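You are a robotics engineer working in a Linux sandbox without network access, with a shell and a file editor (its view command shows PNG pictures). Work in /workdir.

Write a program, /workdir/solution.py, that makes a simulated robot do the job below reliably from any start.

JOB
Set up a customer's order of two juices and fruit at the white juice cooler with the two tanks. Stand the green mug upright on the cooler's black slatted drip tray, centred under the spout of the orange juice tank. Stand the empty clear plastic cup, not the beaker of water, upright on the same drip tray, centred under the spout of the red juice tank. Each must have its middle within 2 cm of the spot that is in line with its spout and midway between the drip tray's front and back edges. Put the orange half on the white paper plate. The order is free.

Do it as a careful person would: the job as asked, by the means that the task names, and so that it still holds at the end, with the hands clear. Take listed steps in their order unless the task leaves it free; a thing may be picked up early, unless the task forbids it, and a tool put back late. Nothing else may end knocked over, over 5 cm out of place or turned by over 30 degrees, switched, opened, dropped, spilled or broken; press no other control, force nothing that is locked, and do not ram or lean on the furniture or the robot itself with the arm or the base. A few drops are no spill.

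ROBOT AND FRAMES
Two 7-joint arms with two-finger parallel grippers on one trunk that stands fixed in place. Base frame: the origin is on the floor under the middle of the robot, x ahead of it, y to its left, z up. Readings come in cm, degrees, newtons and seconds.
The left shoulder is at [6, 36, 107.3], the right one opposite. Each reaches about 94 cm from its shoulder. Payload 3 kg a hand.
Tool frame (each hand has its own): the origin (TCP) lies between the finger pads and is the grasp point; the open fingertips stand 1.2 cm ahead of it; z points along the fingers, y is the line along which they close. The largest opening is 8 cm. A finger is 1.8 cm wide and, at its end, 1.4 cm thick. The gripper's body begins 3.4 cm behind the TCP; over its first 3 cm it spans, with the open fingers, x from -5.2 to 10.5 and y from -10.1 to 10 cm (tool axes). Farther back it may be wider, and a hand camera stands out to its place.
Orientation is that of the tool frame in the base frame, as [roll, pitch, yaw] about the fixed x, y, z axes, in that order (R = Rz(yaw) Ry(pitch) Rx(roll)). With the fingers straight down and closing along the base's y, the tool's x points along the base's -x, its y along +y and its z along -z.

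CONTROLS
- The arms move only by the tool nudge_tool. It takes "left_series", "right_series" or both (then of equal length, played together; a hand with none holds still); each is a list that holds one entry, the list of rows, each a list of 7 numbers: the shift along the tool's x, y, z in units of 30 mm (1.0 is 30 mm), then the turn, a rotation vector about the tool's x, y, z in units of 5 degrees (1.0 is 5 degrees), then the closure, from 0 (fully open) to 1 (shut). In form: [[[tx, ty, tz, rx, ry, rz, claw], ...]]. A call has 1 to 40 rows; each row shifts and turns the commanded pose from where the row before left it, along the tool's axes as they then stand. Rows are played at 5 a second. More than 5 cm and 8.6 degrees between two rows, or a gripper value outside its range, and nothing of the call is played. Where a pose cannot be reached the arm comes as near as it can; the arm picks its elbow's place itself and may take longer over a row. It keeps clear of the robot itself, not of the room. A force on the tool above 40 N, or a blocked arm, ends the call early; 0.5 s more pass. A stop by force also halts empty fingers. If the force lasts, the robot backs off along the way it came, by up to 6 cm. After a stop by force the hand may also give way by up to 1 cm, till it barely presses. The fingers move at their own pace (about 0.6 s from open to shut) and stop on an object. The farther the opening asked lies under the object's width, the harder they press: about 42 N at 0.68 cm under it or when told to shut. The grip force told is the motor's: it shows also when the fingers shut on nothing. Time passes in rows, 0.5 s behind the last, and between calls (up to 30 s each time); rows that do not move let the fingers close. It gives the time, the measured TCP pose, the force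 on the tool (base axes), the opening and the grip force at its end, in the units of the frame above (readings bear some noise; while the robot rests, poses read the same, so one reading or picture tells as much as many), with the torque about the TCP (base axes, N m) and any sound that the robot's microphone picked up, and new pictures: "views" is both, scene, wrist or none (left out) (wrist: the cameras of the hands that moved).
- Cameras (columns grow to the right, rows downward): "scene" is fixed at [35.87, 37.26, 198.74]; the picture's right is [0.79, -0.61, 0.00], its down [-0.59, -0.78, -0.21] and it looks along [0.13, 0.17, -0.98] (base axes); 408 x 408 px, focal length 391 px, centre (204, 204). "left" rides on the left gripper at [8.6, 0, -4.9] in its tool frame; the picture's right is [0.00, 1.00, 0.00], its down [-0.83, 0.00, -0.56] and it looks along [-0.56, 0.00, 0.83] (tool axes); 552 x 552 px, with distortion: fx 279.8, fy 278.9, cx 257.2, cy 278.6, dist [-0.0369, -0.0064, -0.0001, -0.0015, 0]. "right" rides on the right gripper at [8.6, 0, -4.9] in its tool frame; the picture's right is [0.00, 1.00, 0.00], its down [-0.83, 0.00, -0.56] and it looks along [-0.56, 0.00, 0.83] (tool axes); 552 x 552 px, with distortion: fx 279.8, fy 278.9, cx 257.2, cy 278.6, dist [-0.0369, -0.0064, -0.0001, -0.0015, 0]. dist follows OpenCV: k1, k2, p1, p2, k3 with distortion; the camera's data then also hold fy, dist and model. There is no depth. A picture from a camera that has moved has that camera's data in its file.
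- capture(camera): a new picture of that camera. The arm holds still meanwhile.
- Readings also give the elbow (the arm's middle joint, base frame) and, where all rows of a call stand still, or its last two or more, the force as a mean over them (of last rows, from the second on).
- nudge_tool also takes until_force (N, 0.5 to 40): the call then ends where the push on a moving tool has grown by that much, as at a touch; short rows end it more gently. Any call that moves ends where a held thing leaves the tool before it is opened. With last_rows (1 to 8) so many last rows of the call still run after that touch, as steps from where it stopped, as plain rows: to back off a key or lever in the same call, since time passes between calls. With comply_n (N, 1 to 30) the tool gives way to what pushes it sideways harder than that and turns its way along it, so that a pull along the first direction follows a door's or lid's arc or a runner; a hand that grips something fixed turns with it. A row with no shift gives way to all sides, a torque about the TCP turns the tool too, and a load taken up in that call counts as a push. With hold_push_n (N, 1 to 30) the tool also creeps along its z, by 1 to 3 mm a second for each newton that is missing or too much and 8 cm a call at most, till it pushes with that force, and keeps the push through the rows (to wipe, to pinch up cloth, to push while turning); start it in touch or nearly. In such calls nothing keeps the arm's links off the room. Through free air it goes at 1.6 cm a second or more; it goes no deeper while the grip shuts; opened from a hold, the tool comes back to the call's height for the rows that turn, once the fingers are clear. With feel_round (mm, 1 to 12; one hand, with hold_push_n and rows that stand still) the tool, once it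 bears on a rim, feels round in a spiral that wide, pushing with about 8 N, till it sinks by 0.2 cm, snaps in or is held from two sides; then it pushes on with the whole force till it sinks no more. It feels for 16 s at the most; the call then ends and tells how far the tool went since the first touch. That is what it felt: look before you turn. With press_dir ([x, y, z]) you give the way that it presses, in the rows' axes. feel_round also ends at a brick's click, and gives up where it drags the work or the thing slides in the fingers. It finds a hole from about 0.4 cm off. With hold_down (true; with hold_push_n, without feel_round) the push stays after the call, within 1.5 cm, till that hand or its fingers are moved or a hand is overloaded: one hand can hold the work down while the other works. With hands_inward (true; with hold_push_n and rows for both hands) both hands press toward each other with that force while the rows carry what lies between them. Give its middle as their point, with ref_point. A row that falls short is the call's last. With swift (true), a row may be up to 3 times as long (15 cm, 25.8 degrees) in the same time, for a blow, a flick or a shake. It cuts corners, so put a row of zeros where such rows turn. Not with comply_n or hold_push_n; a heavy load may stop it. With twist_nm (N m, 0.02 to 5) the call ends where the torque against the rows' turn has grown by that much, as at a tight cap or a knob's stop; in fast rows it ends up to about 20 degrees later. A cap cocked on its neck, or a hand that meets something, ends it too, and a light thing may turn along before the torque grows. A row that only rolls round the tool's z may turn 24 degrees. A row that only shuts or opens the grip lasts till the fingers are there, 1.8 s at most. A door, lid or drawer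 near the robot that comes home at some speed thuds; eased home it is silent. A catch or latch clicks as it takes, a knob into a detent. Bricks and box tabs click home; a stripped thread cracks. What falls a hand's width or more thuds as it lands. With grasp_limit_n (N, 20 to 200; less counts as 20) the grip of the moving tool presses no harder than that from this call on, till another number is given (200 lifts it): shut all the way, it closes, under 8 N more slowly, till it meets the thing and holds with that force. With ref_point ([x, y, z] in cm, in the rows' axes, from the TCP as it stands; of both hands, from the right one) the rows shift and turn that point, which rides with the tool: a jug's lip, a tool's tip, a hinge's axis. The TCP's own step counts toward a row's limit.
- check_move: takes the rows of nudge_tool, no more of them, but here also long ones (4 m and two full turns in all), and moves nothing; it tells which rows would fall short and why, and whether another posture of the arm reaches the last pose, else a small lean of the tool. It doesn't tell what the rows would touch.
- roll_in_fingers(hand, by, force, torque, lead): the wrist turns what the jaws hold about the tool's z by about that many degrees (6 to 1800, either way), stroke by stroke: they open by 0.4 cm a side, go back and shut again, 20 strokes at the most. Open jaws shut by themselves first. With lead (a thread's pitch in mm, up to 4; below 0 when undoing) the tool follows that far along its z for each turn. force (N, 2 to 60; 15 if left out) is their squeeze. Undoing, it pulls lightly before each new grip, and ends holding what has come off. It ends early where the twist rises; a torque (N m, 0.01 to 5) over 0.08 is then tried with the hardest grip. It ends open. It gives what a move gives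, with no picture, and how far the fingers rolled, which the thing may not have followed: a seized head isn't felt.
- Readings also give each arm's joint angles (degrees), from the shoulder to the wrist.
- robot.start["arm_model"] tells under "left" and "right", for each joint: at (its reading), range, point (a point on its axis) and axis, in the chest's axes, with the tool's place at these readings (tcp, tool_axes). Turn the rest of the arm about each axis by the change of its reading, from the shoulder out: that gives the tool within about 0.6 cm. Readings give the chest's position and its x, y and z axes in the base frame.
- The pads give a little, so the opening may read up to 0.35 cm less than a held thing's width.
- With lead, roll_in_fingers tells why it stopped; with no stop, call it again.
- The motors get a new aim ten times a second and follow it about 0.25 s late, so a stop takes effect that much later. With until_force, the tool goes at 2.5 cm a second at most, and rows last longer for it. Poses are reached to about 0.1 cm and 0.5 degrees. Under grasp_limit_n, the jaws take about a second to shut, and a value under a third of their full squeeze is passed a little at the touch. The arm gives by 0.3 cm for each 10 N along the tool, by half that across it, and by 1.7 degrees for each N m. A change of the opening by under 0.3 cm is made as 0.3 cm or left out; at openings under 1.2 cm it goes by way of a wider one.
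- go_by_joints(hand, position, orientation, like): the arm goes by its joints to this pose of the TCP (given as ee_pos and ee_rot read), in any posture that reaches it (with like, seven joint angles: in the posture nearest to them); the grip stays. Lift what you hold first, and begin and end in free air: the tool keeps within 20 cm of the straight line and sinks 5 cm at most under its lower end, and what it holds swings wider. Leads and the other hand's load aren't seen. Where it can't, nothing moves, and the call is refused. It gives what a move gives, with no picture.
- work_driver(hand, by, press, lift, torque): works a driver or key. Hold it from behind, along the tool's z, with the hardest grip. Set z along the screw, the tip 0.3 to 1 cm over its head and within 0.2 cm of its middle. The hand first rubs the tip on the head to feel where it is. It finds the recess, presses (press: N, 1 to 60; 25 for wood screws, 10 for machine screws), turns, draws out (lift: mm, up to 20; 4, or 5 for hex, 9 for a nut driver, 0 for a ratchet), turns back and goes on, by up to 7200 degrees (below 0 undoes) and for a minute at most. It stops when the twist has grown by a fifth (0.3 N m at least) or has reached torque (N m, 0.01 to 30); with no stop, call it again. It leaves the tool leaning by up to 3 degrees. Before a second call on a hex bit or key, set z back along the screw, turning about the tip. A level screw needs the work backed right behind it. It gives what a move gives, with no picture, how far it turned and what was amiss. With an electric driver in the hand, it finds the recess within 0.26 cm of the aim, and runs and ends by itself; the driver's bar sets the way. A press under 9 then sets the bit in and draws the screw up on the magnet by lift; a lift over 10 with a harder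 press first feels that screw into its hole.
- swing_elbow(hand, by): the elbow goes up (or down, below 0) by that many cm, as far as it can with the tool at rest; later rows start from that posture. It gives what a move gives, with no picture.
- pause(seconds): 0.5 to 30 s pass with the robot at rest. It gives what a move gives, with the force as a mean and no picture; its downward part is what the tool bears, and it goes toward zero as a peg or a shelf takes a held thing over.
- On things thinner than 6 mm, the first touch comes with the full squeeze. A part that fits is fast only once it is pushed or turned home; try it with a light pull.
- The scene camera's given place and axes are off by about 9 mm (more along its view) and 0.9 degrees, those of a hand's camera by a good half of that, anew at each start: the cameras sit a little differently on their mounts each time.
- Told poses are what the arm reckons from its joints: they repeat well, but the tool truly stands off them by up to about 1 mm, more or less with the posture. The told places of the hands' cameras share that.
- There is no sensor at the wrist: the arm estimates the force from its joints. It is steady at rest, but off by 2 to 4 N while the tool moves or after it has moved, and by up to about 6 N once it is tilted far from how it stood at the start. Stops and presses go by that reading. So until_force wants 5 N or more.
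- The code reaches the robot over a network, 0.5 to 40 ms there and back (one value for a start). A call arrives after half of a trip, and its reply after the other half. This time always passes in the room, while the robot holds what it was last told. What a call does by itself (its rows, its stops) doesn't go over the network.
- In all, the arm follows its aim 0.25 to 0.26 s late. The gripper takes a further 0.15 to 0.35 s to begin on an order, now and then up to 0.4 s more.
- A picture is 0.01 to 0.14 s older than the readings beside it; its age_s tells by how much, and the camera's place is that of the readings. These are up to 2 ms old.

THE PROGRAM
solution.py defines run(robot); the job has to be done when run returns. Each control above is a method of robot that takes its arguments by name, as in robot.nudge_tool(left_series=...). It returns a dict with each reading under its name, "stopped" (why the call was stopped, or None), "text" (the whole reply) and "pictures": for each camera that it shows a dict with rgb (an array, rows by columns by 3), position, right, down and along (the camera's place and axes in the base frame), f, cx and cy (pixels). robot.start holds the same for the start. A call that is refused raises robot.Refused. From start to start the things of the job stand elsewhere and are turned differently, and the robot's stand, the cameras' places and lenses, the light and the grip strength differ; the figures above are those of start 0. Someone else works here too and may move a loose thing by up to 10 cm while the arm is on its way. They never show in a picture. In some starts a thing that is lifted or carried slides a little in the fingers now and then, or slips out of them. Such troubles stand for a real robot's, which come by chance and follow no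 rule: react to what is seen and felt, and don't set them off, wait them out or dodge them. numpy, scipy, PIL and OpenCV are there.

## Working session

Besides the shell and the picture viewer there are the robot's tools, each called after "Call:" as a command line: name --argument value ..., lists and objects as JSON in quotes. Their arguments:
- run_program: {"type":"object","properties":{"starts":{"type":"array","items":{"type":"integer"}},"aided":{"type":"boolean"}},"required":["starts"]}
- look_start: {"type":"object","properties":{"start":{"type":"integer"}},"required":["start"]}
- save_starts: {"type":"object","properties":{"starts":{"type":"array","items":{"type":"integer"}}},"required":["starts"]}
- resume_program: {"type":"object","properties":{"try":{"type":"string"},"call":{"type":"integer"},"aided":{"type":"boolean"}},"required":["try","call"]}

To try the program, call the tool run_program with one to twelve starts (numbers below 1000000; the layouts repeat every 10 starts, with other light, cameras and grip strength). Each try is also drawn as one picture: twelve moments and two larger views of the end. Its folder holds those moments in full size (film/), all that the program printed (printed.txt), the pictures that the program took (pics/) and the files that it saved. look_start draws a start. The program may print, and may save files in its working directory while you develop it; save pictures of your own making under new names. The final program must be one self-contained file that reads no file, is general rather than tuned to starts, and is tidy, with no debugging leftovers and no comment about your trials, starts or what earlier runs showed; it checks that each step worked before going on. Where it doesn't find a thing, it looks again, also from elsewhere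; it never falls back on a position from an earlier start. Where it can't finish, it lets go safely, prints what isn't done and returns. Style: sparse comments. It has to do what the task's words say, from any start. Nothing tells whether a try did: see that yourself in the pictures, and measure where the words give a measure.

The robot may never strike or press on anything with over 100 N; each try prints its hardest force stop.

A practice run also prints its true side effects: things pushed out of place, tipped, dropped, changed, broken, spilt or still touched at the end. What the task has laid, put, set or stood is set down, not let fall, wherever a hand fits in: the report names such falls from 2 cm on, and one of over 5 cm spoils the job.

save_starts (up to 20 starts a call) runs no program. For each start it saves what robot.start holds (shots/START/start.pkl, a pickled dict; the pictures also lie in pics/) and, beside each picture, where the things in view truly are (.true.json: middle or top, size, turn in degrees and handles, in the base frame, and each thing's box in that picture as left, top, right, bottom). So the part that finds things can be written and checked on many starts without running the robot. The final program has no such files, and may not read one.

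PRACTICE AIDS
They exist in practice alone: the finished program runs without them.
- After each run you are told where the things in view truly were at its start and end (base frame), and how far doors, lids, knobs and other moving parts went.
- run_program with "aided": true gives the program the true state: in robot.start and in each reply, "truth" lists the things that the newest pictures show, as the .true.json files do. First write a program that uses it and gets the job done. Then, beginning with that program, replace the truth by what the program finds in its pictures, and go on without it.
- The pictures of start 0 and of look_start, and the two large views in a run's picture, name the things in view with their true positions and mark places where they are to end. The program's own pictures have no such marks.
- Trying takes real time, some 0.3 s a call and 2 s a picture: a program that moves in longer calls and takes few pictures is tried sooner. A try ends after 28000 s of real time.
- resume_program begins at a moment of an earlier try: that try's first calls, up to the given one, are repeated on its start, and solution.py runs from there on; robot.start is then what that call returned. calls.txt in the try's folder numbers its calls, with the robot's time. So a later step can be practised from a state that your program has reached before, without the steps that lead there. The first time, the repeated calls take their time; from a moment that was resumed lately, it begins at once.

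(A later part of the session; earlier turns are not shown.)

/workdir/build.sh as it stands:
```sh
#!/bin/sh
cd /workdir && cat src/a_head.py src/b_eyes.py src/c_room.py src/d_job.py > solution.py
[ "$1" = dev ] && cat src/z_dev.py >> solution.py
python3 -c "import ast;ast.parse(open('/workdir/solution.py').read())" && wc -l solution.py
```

View /tmp/last.png

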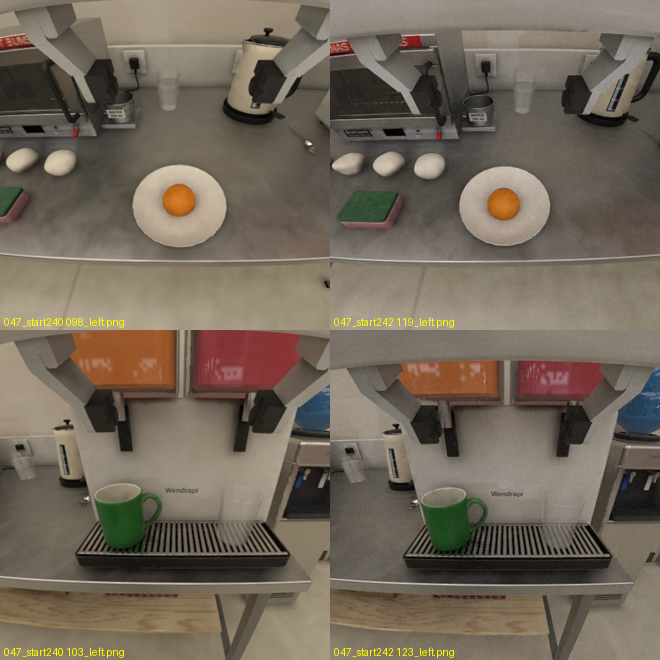

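View /workdir/runs/047_start244/film.png

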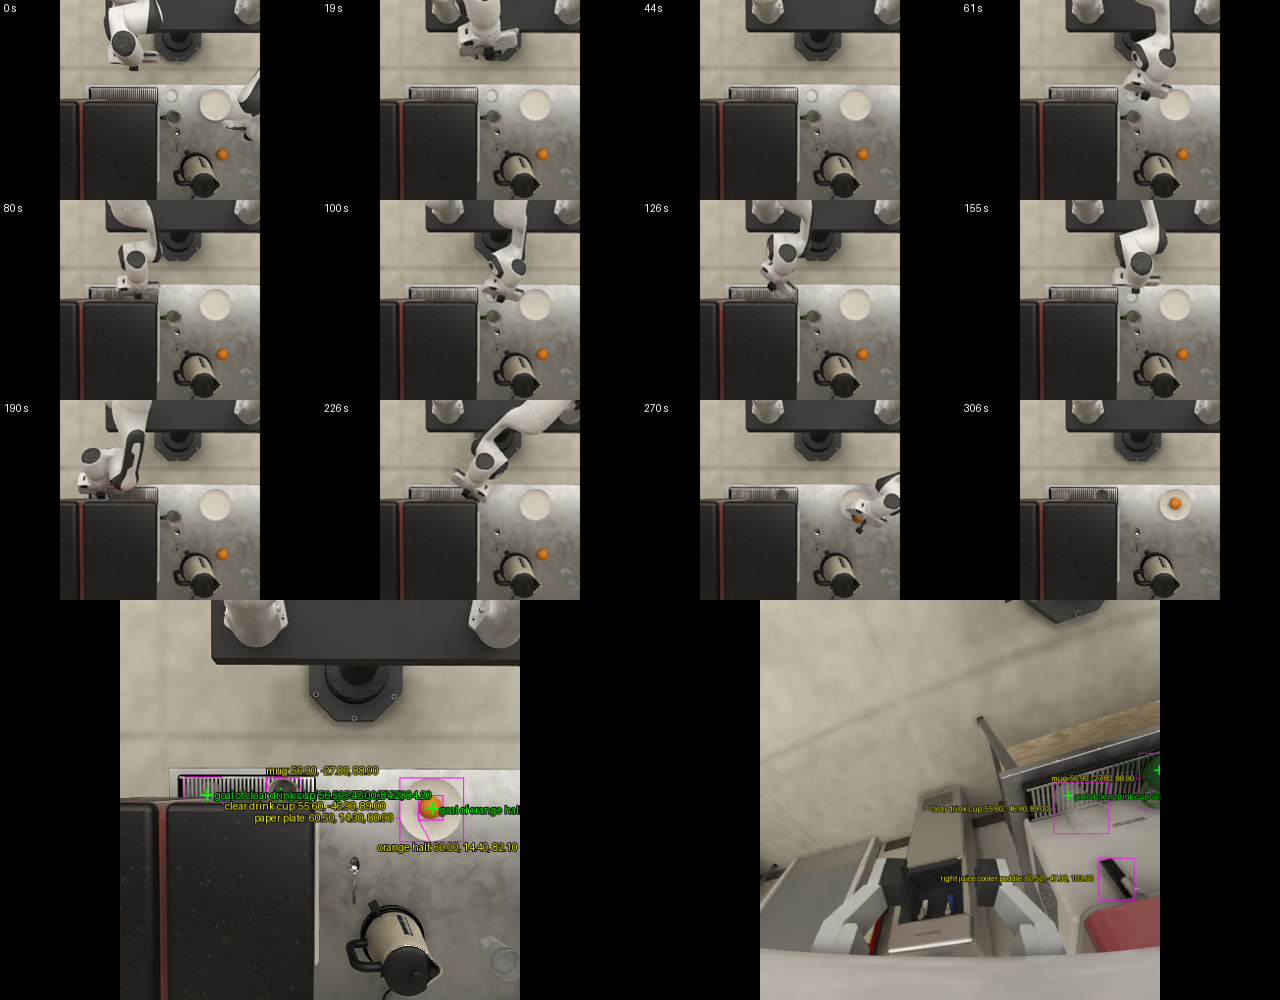

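```bash
cd /workdir; ls runs/047_start244; cat src/z_dev.py; ./build.sh dev
```

```text
calls.txt
film
film.png
pics
printed.txt
solution.py


import pickle, time, traceback
SHOTS=[]; T0=time.time(); TAG=['start']; TR={}
NAMES={'mug':'mug','clear drink cup':'cup','orange half':'orange','paper plate':'plate'}
def _truth(st):
    for t in st.get('truth',[]) or []: TR[t['name']]=t
def _slim(st): return {k:v for k,v in st.items() if k not in('pictures','truth','text','arm_model')}
def true_thing(job,name):
    t=[v for k,v in TR.items() if NAMES.get(k)==name]
    if not t: return ''
    t=t[0]; c=job.site.into(np.array(t['centre'])); c[2]=t['foot_top_z'][0]; h=None
    if name=='mug': h=t['yaw']-bearing(job.site.R[:,0]); c=c-1.9*toward(h); h=round(h)
    return f" TRUE {c.round(2)} h {h} tilt {t['tilt']}"
def log(job,msg):
    msg=msg.replace('; the commanded pose now lies on the row\'s line, as far along as the tool got','').replace('the force on the tool changed by as much as was asked','touch')
    print(f"[{job.state['time_s']:.0f}/{time.time()-T0:.0f}]",msg,file=open('log.txt','a'))
class Spy:
    def __init__(s,robot): s.r=robot; s.start=robot.start; s.Refused=robot.Refused; s.job=None
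    def __getattr__(s,n): return getattr(s.r,n)
    def capture(s,camera):
        o=s.r.capture(camera=camera); _truth(o); s.keep(o['pictures'][camera],camera); return o
    def keep(s,pic,cam):
        SHOTS.append(dict(pic=dict(pic),cam=cam,tag=TAG[-1],truth=dict(TR),st=_slim(s.job.state),site=tuple(s.job.site),things={k:tuple(v) for k,v in s.job.things.items()}))
    def nudge_tool(s,**k):
        o=s.r.nudge_tool(**k); _truth(o); h='left' if 'left_series' in k else 'right'
        p=s.job.site.into(np.array(o[h+'_ee_pos']))
        snd=[v for kk,v in o.items() if 'sound' in kk or 'heard' in kk]
        log(s.job,f"      {h} {len(k[h+'_series'][0])} rows -> {p.round(1)} w {o[h+'_width']} F {o[h+'_ft_force']} {o['stopped'] or ''} {snd or ''}")
        return o
def desc(job,x):
    if isinstance(x,Plan): return f"<{x.arm.hand} {x.thing.name} {x.thing.foot.round(1)} h {x.thing.handle} {(x.style.tilt,x.style.side,x.style.camera_on_top)}{'s%.1f'%x.style.short if x.style.short else ''} {x.heading}->{x.last_heading}>"
    if isinstance(x,Righting): return f'<R {x.arm.hand} {x.kind} {x.way_in[-1].p.round(1)} z {x.way_in[-1].R[:,2].round(2)} -> {x.place.p.round(1)}>'
    if isinstance(x,Arm): return x.hand
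    if isinstance(x,View): return f"view{len(SHOTS)-1}"
    if isinstance(x,Pose): return f"P{x.p.round(1)}"
    if isinstance(x,np.ndarray): return str(x.round(1))
    if isinstance(x,(list,tuple)): return f"[{len(x)}]" if len(x)>4 else '('+', '.join(desc(job,y) for y in x)+')'
    if isinstance(x,float): return f"{x:.2f}"
    return str(x)
def wrap(name):
    f=getattr(Job,name)
    def g(job,*a,**k):
        TAG.append(name+' '+(a[0] if a and isinstance(a[0],str) else a[0].thing.name if a and isinstance(a[0],Plan) else '') if name not in('look','park','update') else TAG[-1])
        ind='  '*(len(TAG)-2)
        try: r=f(job,*a,**k)
        except Trouble as e: log(job,f"{ind}{name}{desc(job,a)} TROUBLE {e}"); raise
        finally: TAG.pop()
        extra=''
        if name=='update': extra=f" now {job.things[a[0]].foot.round(2)} h {job.things[a[0]].handle}{'?'*int(job.things[a[0]].guessed)} miss {job.miss(a[0]) if a[0] in ORDER else 0:.2f}"+true_thing(job,a[0])
        if name=='survey':
            extra=' '+'; '.join(f"{n} {t.foot.round(1)} {t.handle}"+true_thing(job,n) for n,t in job.things.items())+' glasses '+' '.join(str(g.foot[:2].round(0)) for g in job.room.glasses)
            pickle.dump((job.room.empty,job.room.filled,job.room.hidden,{k:tuple(t) for k,t in job.things.items()},tuple(job.site),[tuple(g) for g in job.room.glasses]),open('room.pkl','wb'))
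        if name=='find_cooler': extra=f" site {job.site.p.round(1)} {bearing(job.site.R[:,0]):.1f} {job.room.spouts}"
        if name!='park': log(job,f"{ind}{name}{desc(job,a)} -> {desc(job,r)}{extra}")
        return r
    setattr(Job,name,g)
for n in('look','confirm','find_cooler','survey','update','look_for','choose','approach','pick_up','carry','follow_plate','take_back','let_go','transfer','choose_righting','stand_up'): wrap(n)
_lower=Job.lower
def lower(arm,pose):
    r=_lower(arm,pose); log(arm.job,f"  lower -> {r:.2f}"); return r
Job.lower=staticmethod(lower)
_play=Arm.play
def play(arm,rows,**k):
    way=[arm.pose]
    for r in rows: way.append(way[-1].then(Pose(np.array(r[:3])*3,turned(np.radians(np.array(r[3:6])*5)))))
    P,ok=arm.postures(way[1:]); r=_play(arm,rows,**k); g=arm.job.room.ball_gaps(arm.balls(arm.joints)[:7])
    d=np.abs(P[-1]-arm.joints).max()
    if (d>12 and not r) or g<2.5: log(arm.job,f"      POSTURE off {d:.0f} gap {g:.1f} q {arm.joints.round(0)} pred {P[-1].round(0)} {ok}")
    return r
Arm.play=play
_travel=Arm.travel
def travel(arm,*a,**k):
    r=_travel(arm,*a,**k)
    if r and 'no room' in r: log(arm.job,f"      NOROOM {arm.hand} {arm.joints.round(0)}")
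    return r
Arm.travel=travel
def _swing(s,**k):
    h=k['hand']; o=s.r.swing_elbow(**k); log(s.job,f"      SWING {h} {k['by']:.1f} {s.job.state[h+'_joint angles']} -> {o[h+'_joint angles']} dz {o[h+'_elbow'][2]-s.job.state[h+'_elbow'][2]:.1f} {o['stopped'] or ''}"); return o
Spy.swing_elbow=_swing
def _unw(s,**k):
    o=s.r.go_by_joints(**k); log(s.job,f"      UNWIND {k['hand']} {s.job.state[k['hand']+'_joint angles']} -> {o[k['hand']+'_joint angles']} {o['stopped'] or ''}"); return o
def _chk(s,**k):
    o=s.r.check_move(**k)
    if 'fall short' in o['text']: log(s.job,f"      check {list(k)[0][:5]} {len(list(k.values())[0][0])} rows: {o['text'][:150]}")
    return o
Spy.go_by_joints=_unw; Spy.check_move=_chk
def run(robot):
    spy=Spy(robot); job=Job(spy); spy.job=job; _truth(robot.start)
    for c in robot.start['pictures']: spy.keep(robot.start['pictures'][c],c)
    try:
        try: job.work()
        except Trouble as trouble: print(f"Giving up: {trouble}.")
        job.finish()
        log(job,'END '+' '.join(f"{n} {job.miss(n):.2f}" for n in ORDER))
    except Exception:
        log(job,traceback.format_exc()); raise
    finally:
        pickle.dump(SHOTS,open('shots.pkl','wb'))
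1695 solution.py
```

Call:
run_program --starts '[244]'

```text
start 244: the program ran to its end; ended at 217 s after 114 calls; force stops 0; side effects: none; picture: runs/048_start244/film.png
truly, at the start (base frame, cm): mug middle [67.5, -11.2, 84.7], turned -90.0 degrees; left juice cooler drip tray top [56.5, -27.0, 84.2], turned -90.0 degrees; clear drink cup middle [55.7, -10.6, 84.8], turned 88.0 degrees; right juice cooler drip tray top [56.5, -47.0, 84.2], turned -90.0 degrees; orange half middle [89.1, 18.7, 81.7], turned -17.0 degrees; paper plate middle [60.5, 14.3, 80.9], turned 173.0 degrees; left juice cooler paddle middle [60.5, -27.0, 103.6], turned to -0.0 degrees (shut 0.0, open 22.0); kettle lid middle [97.1, 3.5, 101.5], turned to -0.0 degrees (shut 0.0, open 82.0); kettle switch middle [87.3, -1.7, 83.8], turned to 0.0 degrees (shut 0.0, open 14.0); teaspoon middle [81.0, -7.0, 80.7], turned -180.0 degrees; kettle middle [97.0, 0.7, 91.4], turned -90.0 degrees; water beaker middle [100.0, 32.0, 86.0], turned -90.0 degrees; kettle base middle [97.0, 3.8, 81.1], turned -90.0 degrees
truly, at the end (base frame, cm): mug middle [56.9, -27.8, 88.9], turned -61.0 degrees; left juice cooler drip tray top [56.5, -27.0, 84.2], turned -90.0 degrees; clear drink cup middle [56.4, -46.9, 89.0], turned 121.0 degrees; right juice cooler drip tray top [56.5, -47.0, 84.2], turned -90.0 degrees; orange half middle [60.2, 14.2, 82.1], turned -17.0 degrees; paper plate middle [60.5, 14.3, 80.9], turned 173.0 degrees; right juice cooler paddle middle [60.5, -47.0, 103.6], turned to -0.0 degrees (shut 0.0, open 22.0)
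truly, parts that move: left juice cooler paddle turns from 0 (shut) to 22 (open) degrees: -0 at the start, -0 to -0 on the way, -0 at the end; kettle lid turns from 0 (shut) to 82 (open) degrees: -0 at the start, -0 to -0 on the way, -0 at the end; kettle switch turns from 0 (shut) to 14 (open) degrees: 0 at the start, 0 to 0 on the way, 0 at the end; bun steamer door turns from 0 (shut) to 110 (open) degrees: 0 at the start, 0 to 0 on the way, 0 at the end; right juice cooler paddle turns from 0 (shut) to 22 (open) degrees: -0 at the start, -0 to -0 on the way, -0 at the end; bun steamer power switch turns from -24 (shut) to 24 (open) degrees: -24 at the start, -24 to -24 on the way, -24 at the end
Done: the cup is under the red juice's spout.
Done: the mug is under the orange juice's spout.
Done: the orange is on the plate.
```

```bash
cd /workdir; cat > solution.py <<'EOF'
def run(robot):
    print(robot.start["stopped"])
    print(robot.start["text"][:900])
EOF
cat runs/048_start244/log.txt | cut -c1-230 | sed -n 1,200p | grep -n -A32 "choose(cup"
```

```text
31:[58/115]     choose(cup) -> (<right cup [-0.3 26.6 80. ] h None (30, 1, False) -15.0->15.0>, (P[-12.9  -0.3 108.5], P[-1.4 30.3 99. ]))
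32-[58/117]       right 3 rows -> [-24.4 -31.  118. ] w 3.6 F [0.7, 0.0, 1.7]  
33-[60/121]       right 10 rows -> [-11.6   3.  107.4] w 3.6 F [0.1, 1.5, 2.8]  
34-[62/125]       right 8 rows -> [-1.4 30.3 99.3] w 3.6 F [-0.3, -0.4, 4.8]  
35-[65/126]     update(cup, view9) -> 0.42 now [-0.58 26.29 80.  ] h None miss 36.54
36-[65/131]       right 8 rows -> [ 0.3 29.5 92.4] w 3.6 F [0.7, -0.9, 3.0]  
37-[68/132]   approach(cup) -> <right cup [-0.6 26.3 80. ] h None (30, 1, False) -15.0->15.0>
38-[68/136]       right 9 rows -> [ 0.3 29.4 88. ] w 3.6 F [0.8, -0.3, 3.5]  
39-[71/141]       right 3 rows -> [ 0.3 29.5 88. ] w 0.48 F [0.6, -0.3, 3.0]  
40-[74/141]   pick_up(<right cup [-0.6 26.3 80. ] h None (30, 1, False) -15.0->15.0>) -> None
41-[74/145]       right 3 rows -> [ 0.3 29.4 90.5] w 0.48 F [1.5, -0.4, 1.5]  
42-[75/148]       right 1 rows -> [ 0.1 28.1 91.7] w 0.48 F [1.0, 0.7, 2.3]  
43-[76/153]       right 6 rows -> [ 0.1 20.8 94.6] w 0.48 F [1.4, 2.5, 2.0]  
44-[78/160]       right 4 rows -> [-0.2 15.  94.6] w 0.48 F [1.0, 1.8, 2.4]  
45-[80/167]       right 4 rows -> [-0.3  9.3 94.6] w 0.48 F [0.1, 2.7, 1.2]  
46-[83/175]       right 4 rows -> [-0.5  3.4 94.6] w 0.48 F [0.1, 2.6, 2.3]  
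47-[86/182]       right 4 rows -> [-0.7 -2.3 94.6] w 0.48 F [0.9, 2.5, 1.5]  
48-[89/182]       POSTURE off 23 gap 5.6 q [-27.  -0.  32. 151.  53.  -2. -62.] pred [-50.  -0.  55. 151.  53.  -1. -62.] True
49-[89/187]       right 3 rows -> [-0.9 -6.9 94.7] w 0.48 F [1.0, 0.5, 1.1]  
50-[91/187]   carry(<right cup [-0.6 26.3 80. ] h None (30, 1, False) -15.0->15.0>, [26]) -> None
51-[91/195]       right 13 rows -> [-0.9 -6.9 92.1] w 0.48 F [0.4, 0.3, 2.8] stopped in row 12 (right hand): touch 
52-[94/195]       POSTURE off 1 gap 1.0 q [-30.   5.  29. 145.  77.   1. -94.] pred [-30.   6.  30. 145.  78.   1. -95.] True
53-[94/195]   lower -> -0.08
54-[94/197]       right 3 rows -> [-0.9 -6.9 92.1] w 3.57 F [0.5, 0.3, 2.6]  
55-[96/197]       POSTURE off 0 gap 1.0 q [-30.   5.  29. 145.  77.   1. -94.] pred [-30.   5.  29. 145.  77.   1. -94.] True
56-[96/200]       right 5 rows -> [-0.9 -6.8 96.5] w 3.57 F [1.0, 1.5, 0.7]  
57-[97/200]   let_go(<right cup [-0.6 26.3 80. ] h None (30, 1, False) -15.0->15.0>) -> None
58-[97/201]   update(cup, view11, 5.00) -> 0.37 now [ -0.34 -10.13  84.2 ] h None miss 0.37
59-[97/201] transfer(cup) -> None
60-[97/211]       right 12 rows -> [-20.4 -21.9 118.2] w 3.57 F [0.8, 1.7, 0.9]  
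61-[102/213]       right 4 rows -> [-24.4 -31.1 118. ] w 3.57 F [0.7, -0.3, 1.0]  
62-[104/213]     choose(mug) -> (<left mug [11.5 27.5 80. ] h -90.0 (38, -1, False) -75.0->-45.0>, (P[-24.1 104.9 118.2], P[ -8.2  66.7 118.2], P[  7.6  28.6 118.2], P[ 7.6 28.6 98.9]))
63-[104/217]       left 3 rows -> [-24.2 105.  118.2] w 3.57 F [0.2, 0.2, -1.4]  
```

Call:
resume_program --try "047_start244" --call 48

```text
start 244: the program ran to its end; ended at 80 s after 0 calls; force stops 0; side effects: drink cup is still touched; picture: runs/049_start244/film.png
truly, at the start (base frame, cm): mug middle [67.5, -11.2, 84.7], turned -90.0 degrees; left juice cooler drip tray top [56.5, -27.0, 84.2], turned -90.0 degrees; clear drink cup middle [55.7, -10.6, 84.8], turned 88.0 degrees; right juice cooler drip tray top [56.5, -47.0, 84.2], turned -90.0 degrees; orange half middle [89.1, 18.7, 81.7], turned -17.0 degrees; paper plate middle [60.5, 14.3, 80.9], turned 173.0 degrees; left juice cooler paddle middle [60.5, -27.0, 103.6], turned to -0.0 degrees (shut 0.0, open 22.0); kettle lid middle [97.1, 3.5, 101.5], turned to -0.0 degrees (shut 0.0, open 82.0); kettle switch middle [87.3, -1.7, 83.8], turned to 0.0 degrees (shut 0.0, open 14.0); teaspoon middle [81.0, -7.0, 80.7], turned -180.0 degrees; kettle middle [97.0, 0.7, 91.4], turned -90.0 degrees; water beaker middle [100.0, 32.0, 86.0], turned -90.0 degrees; kettle base middle [97.0, 3.8, 81.1], turned -90.0 degrees
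truly, at the end (base frame, cm): mug middle [67.5, -11.2, 84.7], turned -90.0 degrees; left juice cooler drip tray top [56.5, -27.0, 84.2], turned -90.0 degrees; clear drink cup middle [56.2, -30.9, 91.4], turned 104.0 degrees; right juice cooler drip tray top [56.5, -47.0, 84.2], turned -90.0 degrees; orange half middle [89.1, 18.7, 81.7], turned -17.0 degrees; paper plate middle [60.5, 14.3, 80.9], turned 173.0 degrees; teaspoon middle [81.0, -7.0, 80.7], turned -180.0 degrees; kettle switch middle [87.3, -1.7, 83.8], turned to 0.0 degrees (shut 0.0, open 14.0)
truly, parts that move: left juice cooler paddle turns from 0 (shut) to 22 (open) degrees: -0 at the start, -0 to -0 on the way, -0 at the end; kettle lid turns from 0 (shut) to 82 (open) degrees: -0 at the start, -0 to -0 on the way, -0 at the end; kettle switch turns from 0 (shut) to 14 (open) degrees: 0 at the start, 0 to 0 on the way, 0 at the end; bun steamer door turns from 0 (shut) to 110 (open) degrees: 0 at the start, 0 to 0 on the way, 0 at the end; bun steamer power switch turns from -24 (shut) to 24 (open) degrees: -24 at the start, -24 to -24 on the way, -24 at the end
None
time_s: 79.9
left_ee_pos: [31.97, 67.99, 118.18]
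left_ee_rot: [180.0, 0.2, -159.9]
left_ft_force: [0.1, 1.4, -1.3]
left_torque: [-0.25, 0.06, -0.06]
left_width: 8.01
left_finger_force: 0.0
left_joint angles: [-35.0, -27.8, -13.0, 129.5, -6.1, 77.6, -25.2]
left_elbow: [-1.31, 33.22, 139.01]
right_ee_pos: [55.93, -27.6, 94.61]
right_ee_rot: [-173.4, 30.0, -174.6]
right_ft_force: [1.9, 2.1, 1.3]
right_torque: [-0.1, 0.12, -0.28]
right_width: 0.48
right_finger_force: 17.2
right_joint angles: [-77.9, -11.5, 90.3, 153.2, -0.4, -1.9, 12.0]
right_elbow: [12.7, -28.1, 138.31]
right joints allow a turn about the tool's z of: [160.0, -260.0]
chest position: [-0.02, 0.01, 107.29]
chest axes: [[1.0, 0.0, 0.0], [0.0, 1.0, -0.0001], [0.0, 0.0001, 1.0]]
```

Call:
resume_program --try "047_start244" --call 49

```text
start 244: the program ran to its end; ended at 83 s after 0 calls; force stops 0; side effects: drink cup is still touched; picture: runs/050_start244/film.png
truly, at the start (base frame, cm): mug middle [67.5, -11.2, 84.7], turned -90.0 degrees; left juice cooler drip tray top [56.5, -27.0, 84.2], turned -90.0 degrees; clear drink cup middle [55.7, -10.6, 84.8], turned 88.0 degrees; right juice cooler drip tray top [56.5, -47.0, 84.2], turned -90.0 degrees; orange half middle [89.1, 18.7, 81.7], turned -17.0 degrees; paper plate middle [60.5, 14.3, 80.9], turned 173.0 degrees; left juice cooler paddle middle [60.5, -27.0, 103.6], turned to -0.0 degrees (shut 0.0, open 22.0); kettle lid middle [97.1, 3.5, 101.5], turned to -0.0 degrees (shut 0.0, open 82.0); kettle switch middle [87.3, -1.7, 83.8], turned to 0.0 degrees (shut 0.0, open 14.0); teaspoon middle [81.0, -7.0, 80.7], turned -180.0 degrees; kettle middle [97.0, 0.7, 91.4], turned -90.0 degrees; water beaker middle [100.0, 32.0, 86.0], turned -90.0 degrees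; kettle base middle [97.0, 3.8, 81.1], turned -90.0 degrees
truly, at the end (base frame, cm): mug middle [67.5, -11.2, 84.7], turned -90.0 degrees; left juice cooler drip tray top [56.5, -27.0, 84.2], turned -90.0 degrees; clear drink cup middle [56.3, -36.7, 91.4], turned 108.0 degrees; right juice cooler drip tray top [56.5, -47.0, 84.2], turned -90.0 degrees; orange half middle [89.1, 18.7, 81.7], turned -17.0 degrees; paper plate middle [60.5, 14.3, 80.9], turned 173.0 degrees; teaspoon middle [81.0, -7.0, 80.7], turned -180.0 degrees; sponge middle [58.0, 65.0, 81.6]
truly, parts that move: left juice cooler paddle turns from 0 (shut) to 22 (open) degrees: -0 at the start, -0 to -0 on the way, -0 at the end; kettle lid turns from 0 (shut) to 82 (open) degrees: -0 at the start, -0 to -0 on the way, -0 at the end; kettle switch turns from 0 (shut) to 14 (open) degrees: 0 at the start, 0 to 0 on the way, 0 at the end
None
time_s: 82.8
left_ee_pos: [31.98, 67.98, 118.18]
left_ee_rot: [180.0, 0.2, -159.9]
left_ft_force: [-0.6, 0.8, -1.0]
left_torque: [-0.17, -0.07, 0.0]
left_width: 8.01
left_finger_force: 0.0
left_joint angles: [-35.0, -27.8, -13.0, 129.5, -6.1, 77.6, -25.2]
left_elbow: [-1.31, 33.22, 139.01]
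right_ee_pos: [55.75, -33.48, 94.57]
right_ee_rot: [-173.5, 29.8, -170.4]
right_ft_force: [1.3, 0.6, -0.4]
right_torque: [-0.13, 0.19, -0.05]
right_width: 0.48
right_finger_force: 17.1
right_joint angles: [-72.5, -4.2, 75.4, 155.3, -5.2, -4.5, 1.3]
right_elbow: [13.5, -33.4, 139.01]
right joints allow a turn about the tool's z of: [180.0, -240.0]
chest position: [-0.01, -0.0, 107.29]
chest axes: [[1.0, 0.0, -0.0001], [0.0, 1.0, 0.0], [0.0001, 0.0, 1.0]]
```

Call:
resume_program --try "047_start244" --call 50

```text
start 244: the program ran to its end; ended at 86 s after 0 calls; force stops 0; side effects: drink cup is still touched; picture: runs/051_start244/film.png
truly, at the start (base frame, cm): mug middle [67.5, -11.2, 84.7], turned -90.0 degrees; left juice cooler drip tray top [56.5, -27.0, 84.2], turned -90.0 degrees; clear drink cup middle [55.7, -10.6, 84.8], turned 88.0 degrees; right juice cooler drip tray top [56.5, -47.0, 84.2], turned -90.0 degrees; orange half middle [89.1, 18.7, 81.7], turned -17.0 degrees; paper plate middle [60.5, 14.3, 80.9], turned 173.0 degrees; left juice cooler paddle middle [60.5, -27.0, 103.6], turned to -0.0 degrees (shut 0.0, open 22.0); kettle lid middle [97.1, 3.5, 101.5], turned to -0.0 degrees (shut 0.0, open 82.0); kettle switch middle [87.3, -1.7, 83.8], turned to 0.0 degrees (shut 0.0, open 14.0); teaspoon middle [81.0, -7.0, 80.7], turned -180.0 degrees; kettle middle [97.0, 0.7, 91.4], turned -90.0 degrees; water beaker middle [100.0, 32.0, 86.0], turned -90.0 degrees; kettle base middle [97.0, 3.8, 81.1], turned -90.0 degrees
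truly, at the end (base frame, cm): mug middle [67.5, -11.2, 84.7], turned -90.0 degrees; left juice cooler drip tray top [56.5, -27.0, 84.2], turned -90.0 degrees; clear drink cup middle [56.4, -42.5, 91.4], turned 113.0 degrees; right juice cooler drip tray top [56.5, -47.0, 84.2], turned -90.0 degrees; orange half middle [89.1, 18.7, 81.7], turned -17.0 degrees; paper plate middle [60.5, 14.3, 80.9], turned 173.0 degrees; teaspoon middle [81.0, -7.0, 80.7], turned -180.0 degrees; sponge middle [58.0, 65.0, 81.6]
truly, parts that move: left juice cooler paddle turns from 0 (shut) to 22 (open) degrees: -0 at the start, -0 to -0 on the way, -0 at the end; kettle lid turns from 0 (shut) to 82 (open) degrees: -0 at the start, -0 to -0 on the way, -0 at the end; kettle switch turns from 0 (shut) to 14 (open) degrees: 0 at the start, 0 to 0 on the way, 0 at the end
None
time_s: 85.7
left_ee_pos: [31.97, 67.98, 118.19]
left_ee_rot: [180.0, 0.2, -159.9]
left_ft_force: [0.6, 1.2, -1.2]
left_torque: [-0.2, 0.08, 0.02]
left_width: 8.01
left_finger_force: 0.0
left_joint angles: [-35.0, -27.8, -13.0, 129.5, -6.1, 77.5, -25.2]
left_elbow: [-1.31, 33.22, 139.01]
right_ee_pos: [55.59, -39.34, 94.61]
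right_ee_rot: [-173.9, 29.6, -165.6]
right_ft_force: [-1.1, 1.8, 2.7]
right_torque: [-0.26, 0.05, -0.18]
right_width: 0.48
right_finger_force: 17.1
right_joint angles: [-27.0, -0.6, 31.4, 151.1, 50.8, -1.0, -59.3]
right_elbow: [13.9, -35.2, 139.01]
right joints allow a turn about the tool's z of: [180.0, -150.0]
chest position: [-0.02, -0.0, 107.29]
chest axes: [[1.0, 0.0, 0.0], [0.0, 1.0, 0.0], [0.0, 0.0, 1.0]]
```

Call:
resume_program --try "047_start244" --call 51

```text
start 244: the program ran to its end; ended at 88 s after 0 calls; force stops 0; side effects: drink cup is still touched; picture: runs/052_start244/film.png
truly, at the start (base frame, cm): mug middle [67.5, -11.2, 84.7], turned -90.0 degrees; left juice cooler drip tray top [56.5, -27.0, 84.2], turned -90.0 degrees; clear drink cup middle [55.7, -10.6, 84.8], turned 88.0 degrees; right juice cooler drip tray top [56.5, -47.0, 84.2], turned -90.0 degrees; orange half middle [89.1, 18.7, 81.7], turned -17.0 degrees; paper plate middle [60.5, 14.3, 80.9], turned 173.0 degrees; left juice cooler paddle middle [60.5, -27.0, 103.6], turned to -0.0 degrees (shut 0.0, open 22.0); kettle lid middle [97.1, 3.5, 101.5], turned to -0.0 degrees (shut 0.0, open 82.0); kettle switch middle [87.3, -1.7, 83.8], turned to 0.0 degrees (shut 0.0, open 14.0); teaspoon middle [81.0, -7.0, 80.7], turned -180.0 degrees; kettle middle [97.0, 0.7, 91.4], turned -90.0 degrees; water beaker middle [100.0, 32.0, 86.0], turned -90.0 degrees; kettle base middle [97.0, 3.8, 81.1], turned -90.0 degrees
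truly, at the end (base frame, cm): mug middle [67.5, -11.2, 84.7], turned -90.0 degrees; left juice cooler drip tray top [56.5, -27.0, 84.2], turned -90.0 degrees; clear drink cup middle [56.4, -46.9, 91.4], turned 117.0 degrees; right juice cooler drip tray top [56.5, -47.0, 84.2], turned -90.0 degrees; orange half middle [89.1, 18.7, 81.7], turned -17.0 degrees; paper plate middle [60.5, 14.3, 80.9], turned 173.0 degrees; sponge middle [58.0, 65.0, 81.6]
truly, parts that move: left juice cooler paddle turns from 0 (shut) to 22 (open) degrees: -0 at the start, -0 to -0 on the way, -0 at the end; kettle lid turns from 0 (shut) to 82 (open) degrees: -0 at the start, -0 to -0 on the way, -0 at the end; kettle switch turns from 0 (shut) to 14 (open) degrees: 0 at the start, 0 to 0 on the way, 0 at the end
None
time_s: 88.0
left_ee_pos: [31.98, 67.97, 118.19]
left_ee_rot: [180.0, 0.2, -159.9]
left_ft_force: [0.5, 0.7, -1.0]
left_torque: [-0.12, 0.09, 0.04]
left_width: 8.01
left_finger_force: 0.0
left_joint angles: [-35.0, -27.8, -13.0, 129.5, -6.1, 77.5, -25.2]
left_elbow: [-1.31, 33.22, 139.01]
right_ee_pos: [55.36, -43.78, 94.61]
right_ee_rot: [-173.8, 30.1, -161.8]
right_ft_force: [-0.6, 2.6, 2.8]
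right_torque: [-0.24, 0.09, -0.28]
right_width: 0.48
right_finger_force: 17.1
right_joint angles: [-28.9, -0.5, 27.4, 148.1, 64.5, 4.4, -81.2]
right_elbow: [14.0, -36.1, 139.01]
right joints allow a turn about the tool's z of: [200.0, -120.0]
chest position: [-0.01, -0.0, 107.29]
chest axes: [[1.0, 0.0, -0.0001], [0.0, 1.0, 0.0], [0.0001, 0.0, 1.0]]
```

Call:
resume_program --try "047_start244" --call 52

```text
start 244: the program ran to its end; ended at 93 s after 0 calls; force stops 0; side effects: drink cup is still touched; picture: runs/053_start244/film.png
truly, at the start (base frame, cm): mug middle [67.5, -11.2, 84.7], turned -90.0 degrees; left juice cooler drip tray top [56.5, -27.0, 84.2], turned -90.0 degrees; clear drink cup middle [55.7, -10.6, 84.8], turned 88.0 degrees; right juice cooler drip tray top [56.5, -47.0, 84.2], turned -90.0 degrees; orange half middle [89.1, 18.7, 81.7], turned -17.0 degrees; paper plate middle [60.5, 14.3, 80.9], turned 173.0 degrees; left juice cooler paddle middle [60.5, -27.0, 103.6], turned to -0.0 degrees (shut 0.0, open 22.0); kettle lid middle [97.1, 3.5, 101.5], turned to -0.0 degrees (shut 0.0, open 82.0); kettle switch middle [87.3, -1.7, 83.8], turned to 0.0 degrees (shut 0.0, open 14.0); teaspoon middle [81.0, -7.0, 80.7], turned -180.0 degrees; kettle middle [97.0, 0.7, 91.4], turned -90.0 degrees; water beaker middle [100.0, 32.0, 86.0], turned -90.0 degrees; kettle base middle [97.0, 3.8, 81.1], turned -90.0 degrees
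truly, at the end (base frame, cm): mug middle [67.5, -11.2, 84.7], turned -90.0 degrees; left juice cooler drip tray top [56.5, -27.0, 84.2], turned -90.0 degrees; clear drink cup middle [55.9, -16.4, 91.3], turned 92.0 degrees; right juice cooler drip tray top [56.5, -47.0, 84.2], turned -90.0 degrees; orange half middle [89.1, 18.7, 81.7], turned -17.0 degrees; paper plate middle [60.5, 14.3, 80.9], turned 173.0 degrees; left juice cooler paddle middle [60.5, -27.0, 103.6], turned to -0.0 degrees (shut 0.0, open 22.0); teaspoon middle [81.0, -7.0, 80.7], turned -180.0 degrees; kettle switch middle [87.3, -1.7, 83.8], turned to 0.0 degrees (shut 0.0, open 14.0); kettle middle [97.0, 0.7, 91.4], turned -90.0 degrees; kettle lid middle [97.1, 3.5, 101.5], turned to -0.0 degrees (shut 0.0, open 82.0)
truly, parts that move: left juice cooler paddle turns from 0 (shut) to 22 (open) degrees: -0 at the start, -0 to -0 on the way, -0 at the end; kettle lid turns from 0 (shut) to 82 (open) degrees: -0 at the start, -0 to -0 on the way, -0 at the end; kettle switch turns from 0 (shut) to 14 (open) degrees: 0 at the start, 0 to 0 on the way, 0 at the end
None
time_s: 93.1
left_ee_pos: [31.97, 67.96, 118.2]
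left_ee_rot: [179.9, 0.2, -159.9]
left_ft_force: [0.3, 2.2, -1.2]
left_torque: [-0.27, 0.15, 0.06]
left_width: 8.01
left_finger_force: 0.0
left_joint angles: [-35.0, -27.8, -13.0, 129.5, -6.1, 77.5, -25.2]
left_elbow: [-1.31, 33.22, 139.01]
right_ee_pos: [56.27, -13.08, 94.46]
right_ee_rot: [-173.4, 29.7, 173.2]
right_ft_force: [-1.1, 0.5, 2.7]
right_torque: [0.05, -0.02, -0.21]
right_width: 0.48
right_finger_force: 17.1
right_joint angles: [-74.9, -27.5, 104.8, 139.8, 7.1, 14.4, 37.9]
right_elbow: [9.4, -18.0, 134.41]
right joints allow a turn about the tool's z of: [120.0, -280.0]
chest position: [-0.02, -0.01, 107.29]
chest axes: [[1.0, 0.0, 0.0], [0.0, 1.0, 0.0001], [0.0, -0.0001, 1.0]]
```

```bash
cd /workdir; ./build.sh; cmp solution.py final_v7.py && cmp solution.py runs/047_start240/solution.py && echo same
```

```text
1596 solution.py
same
```

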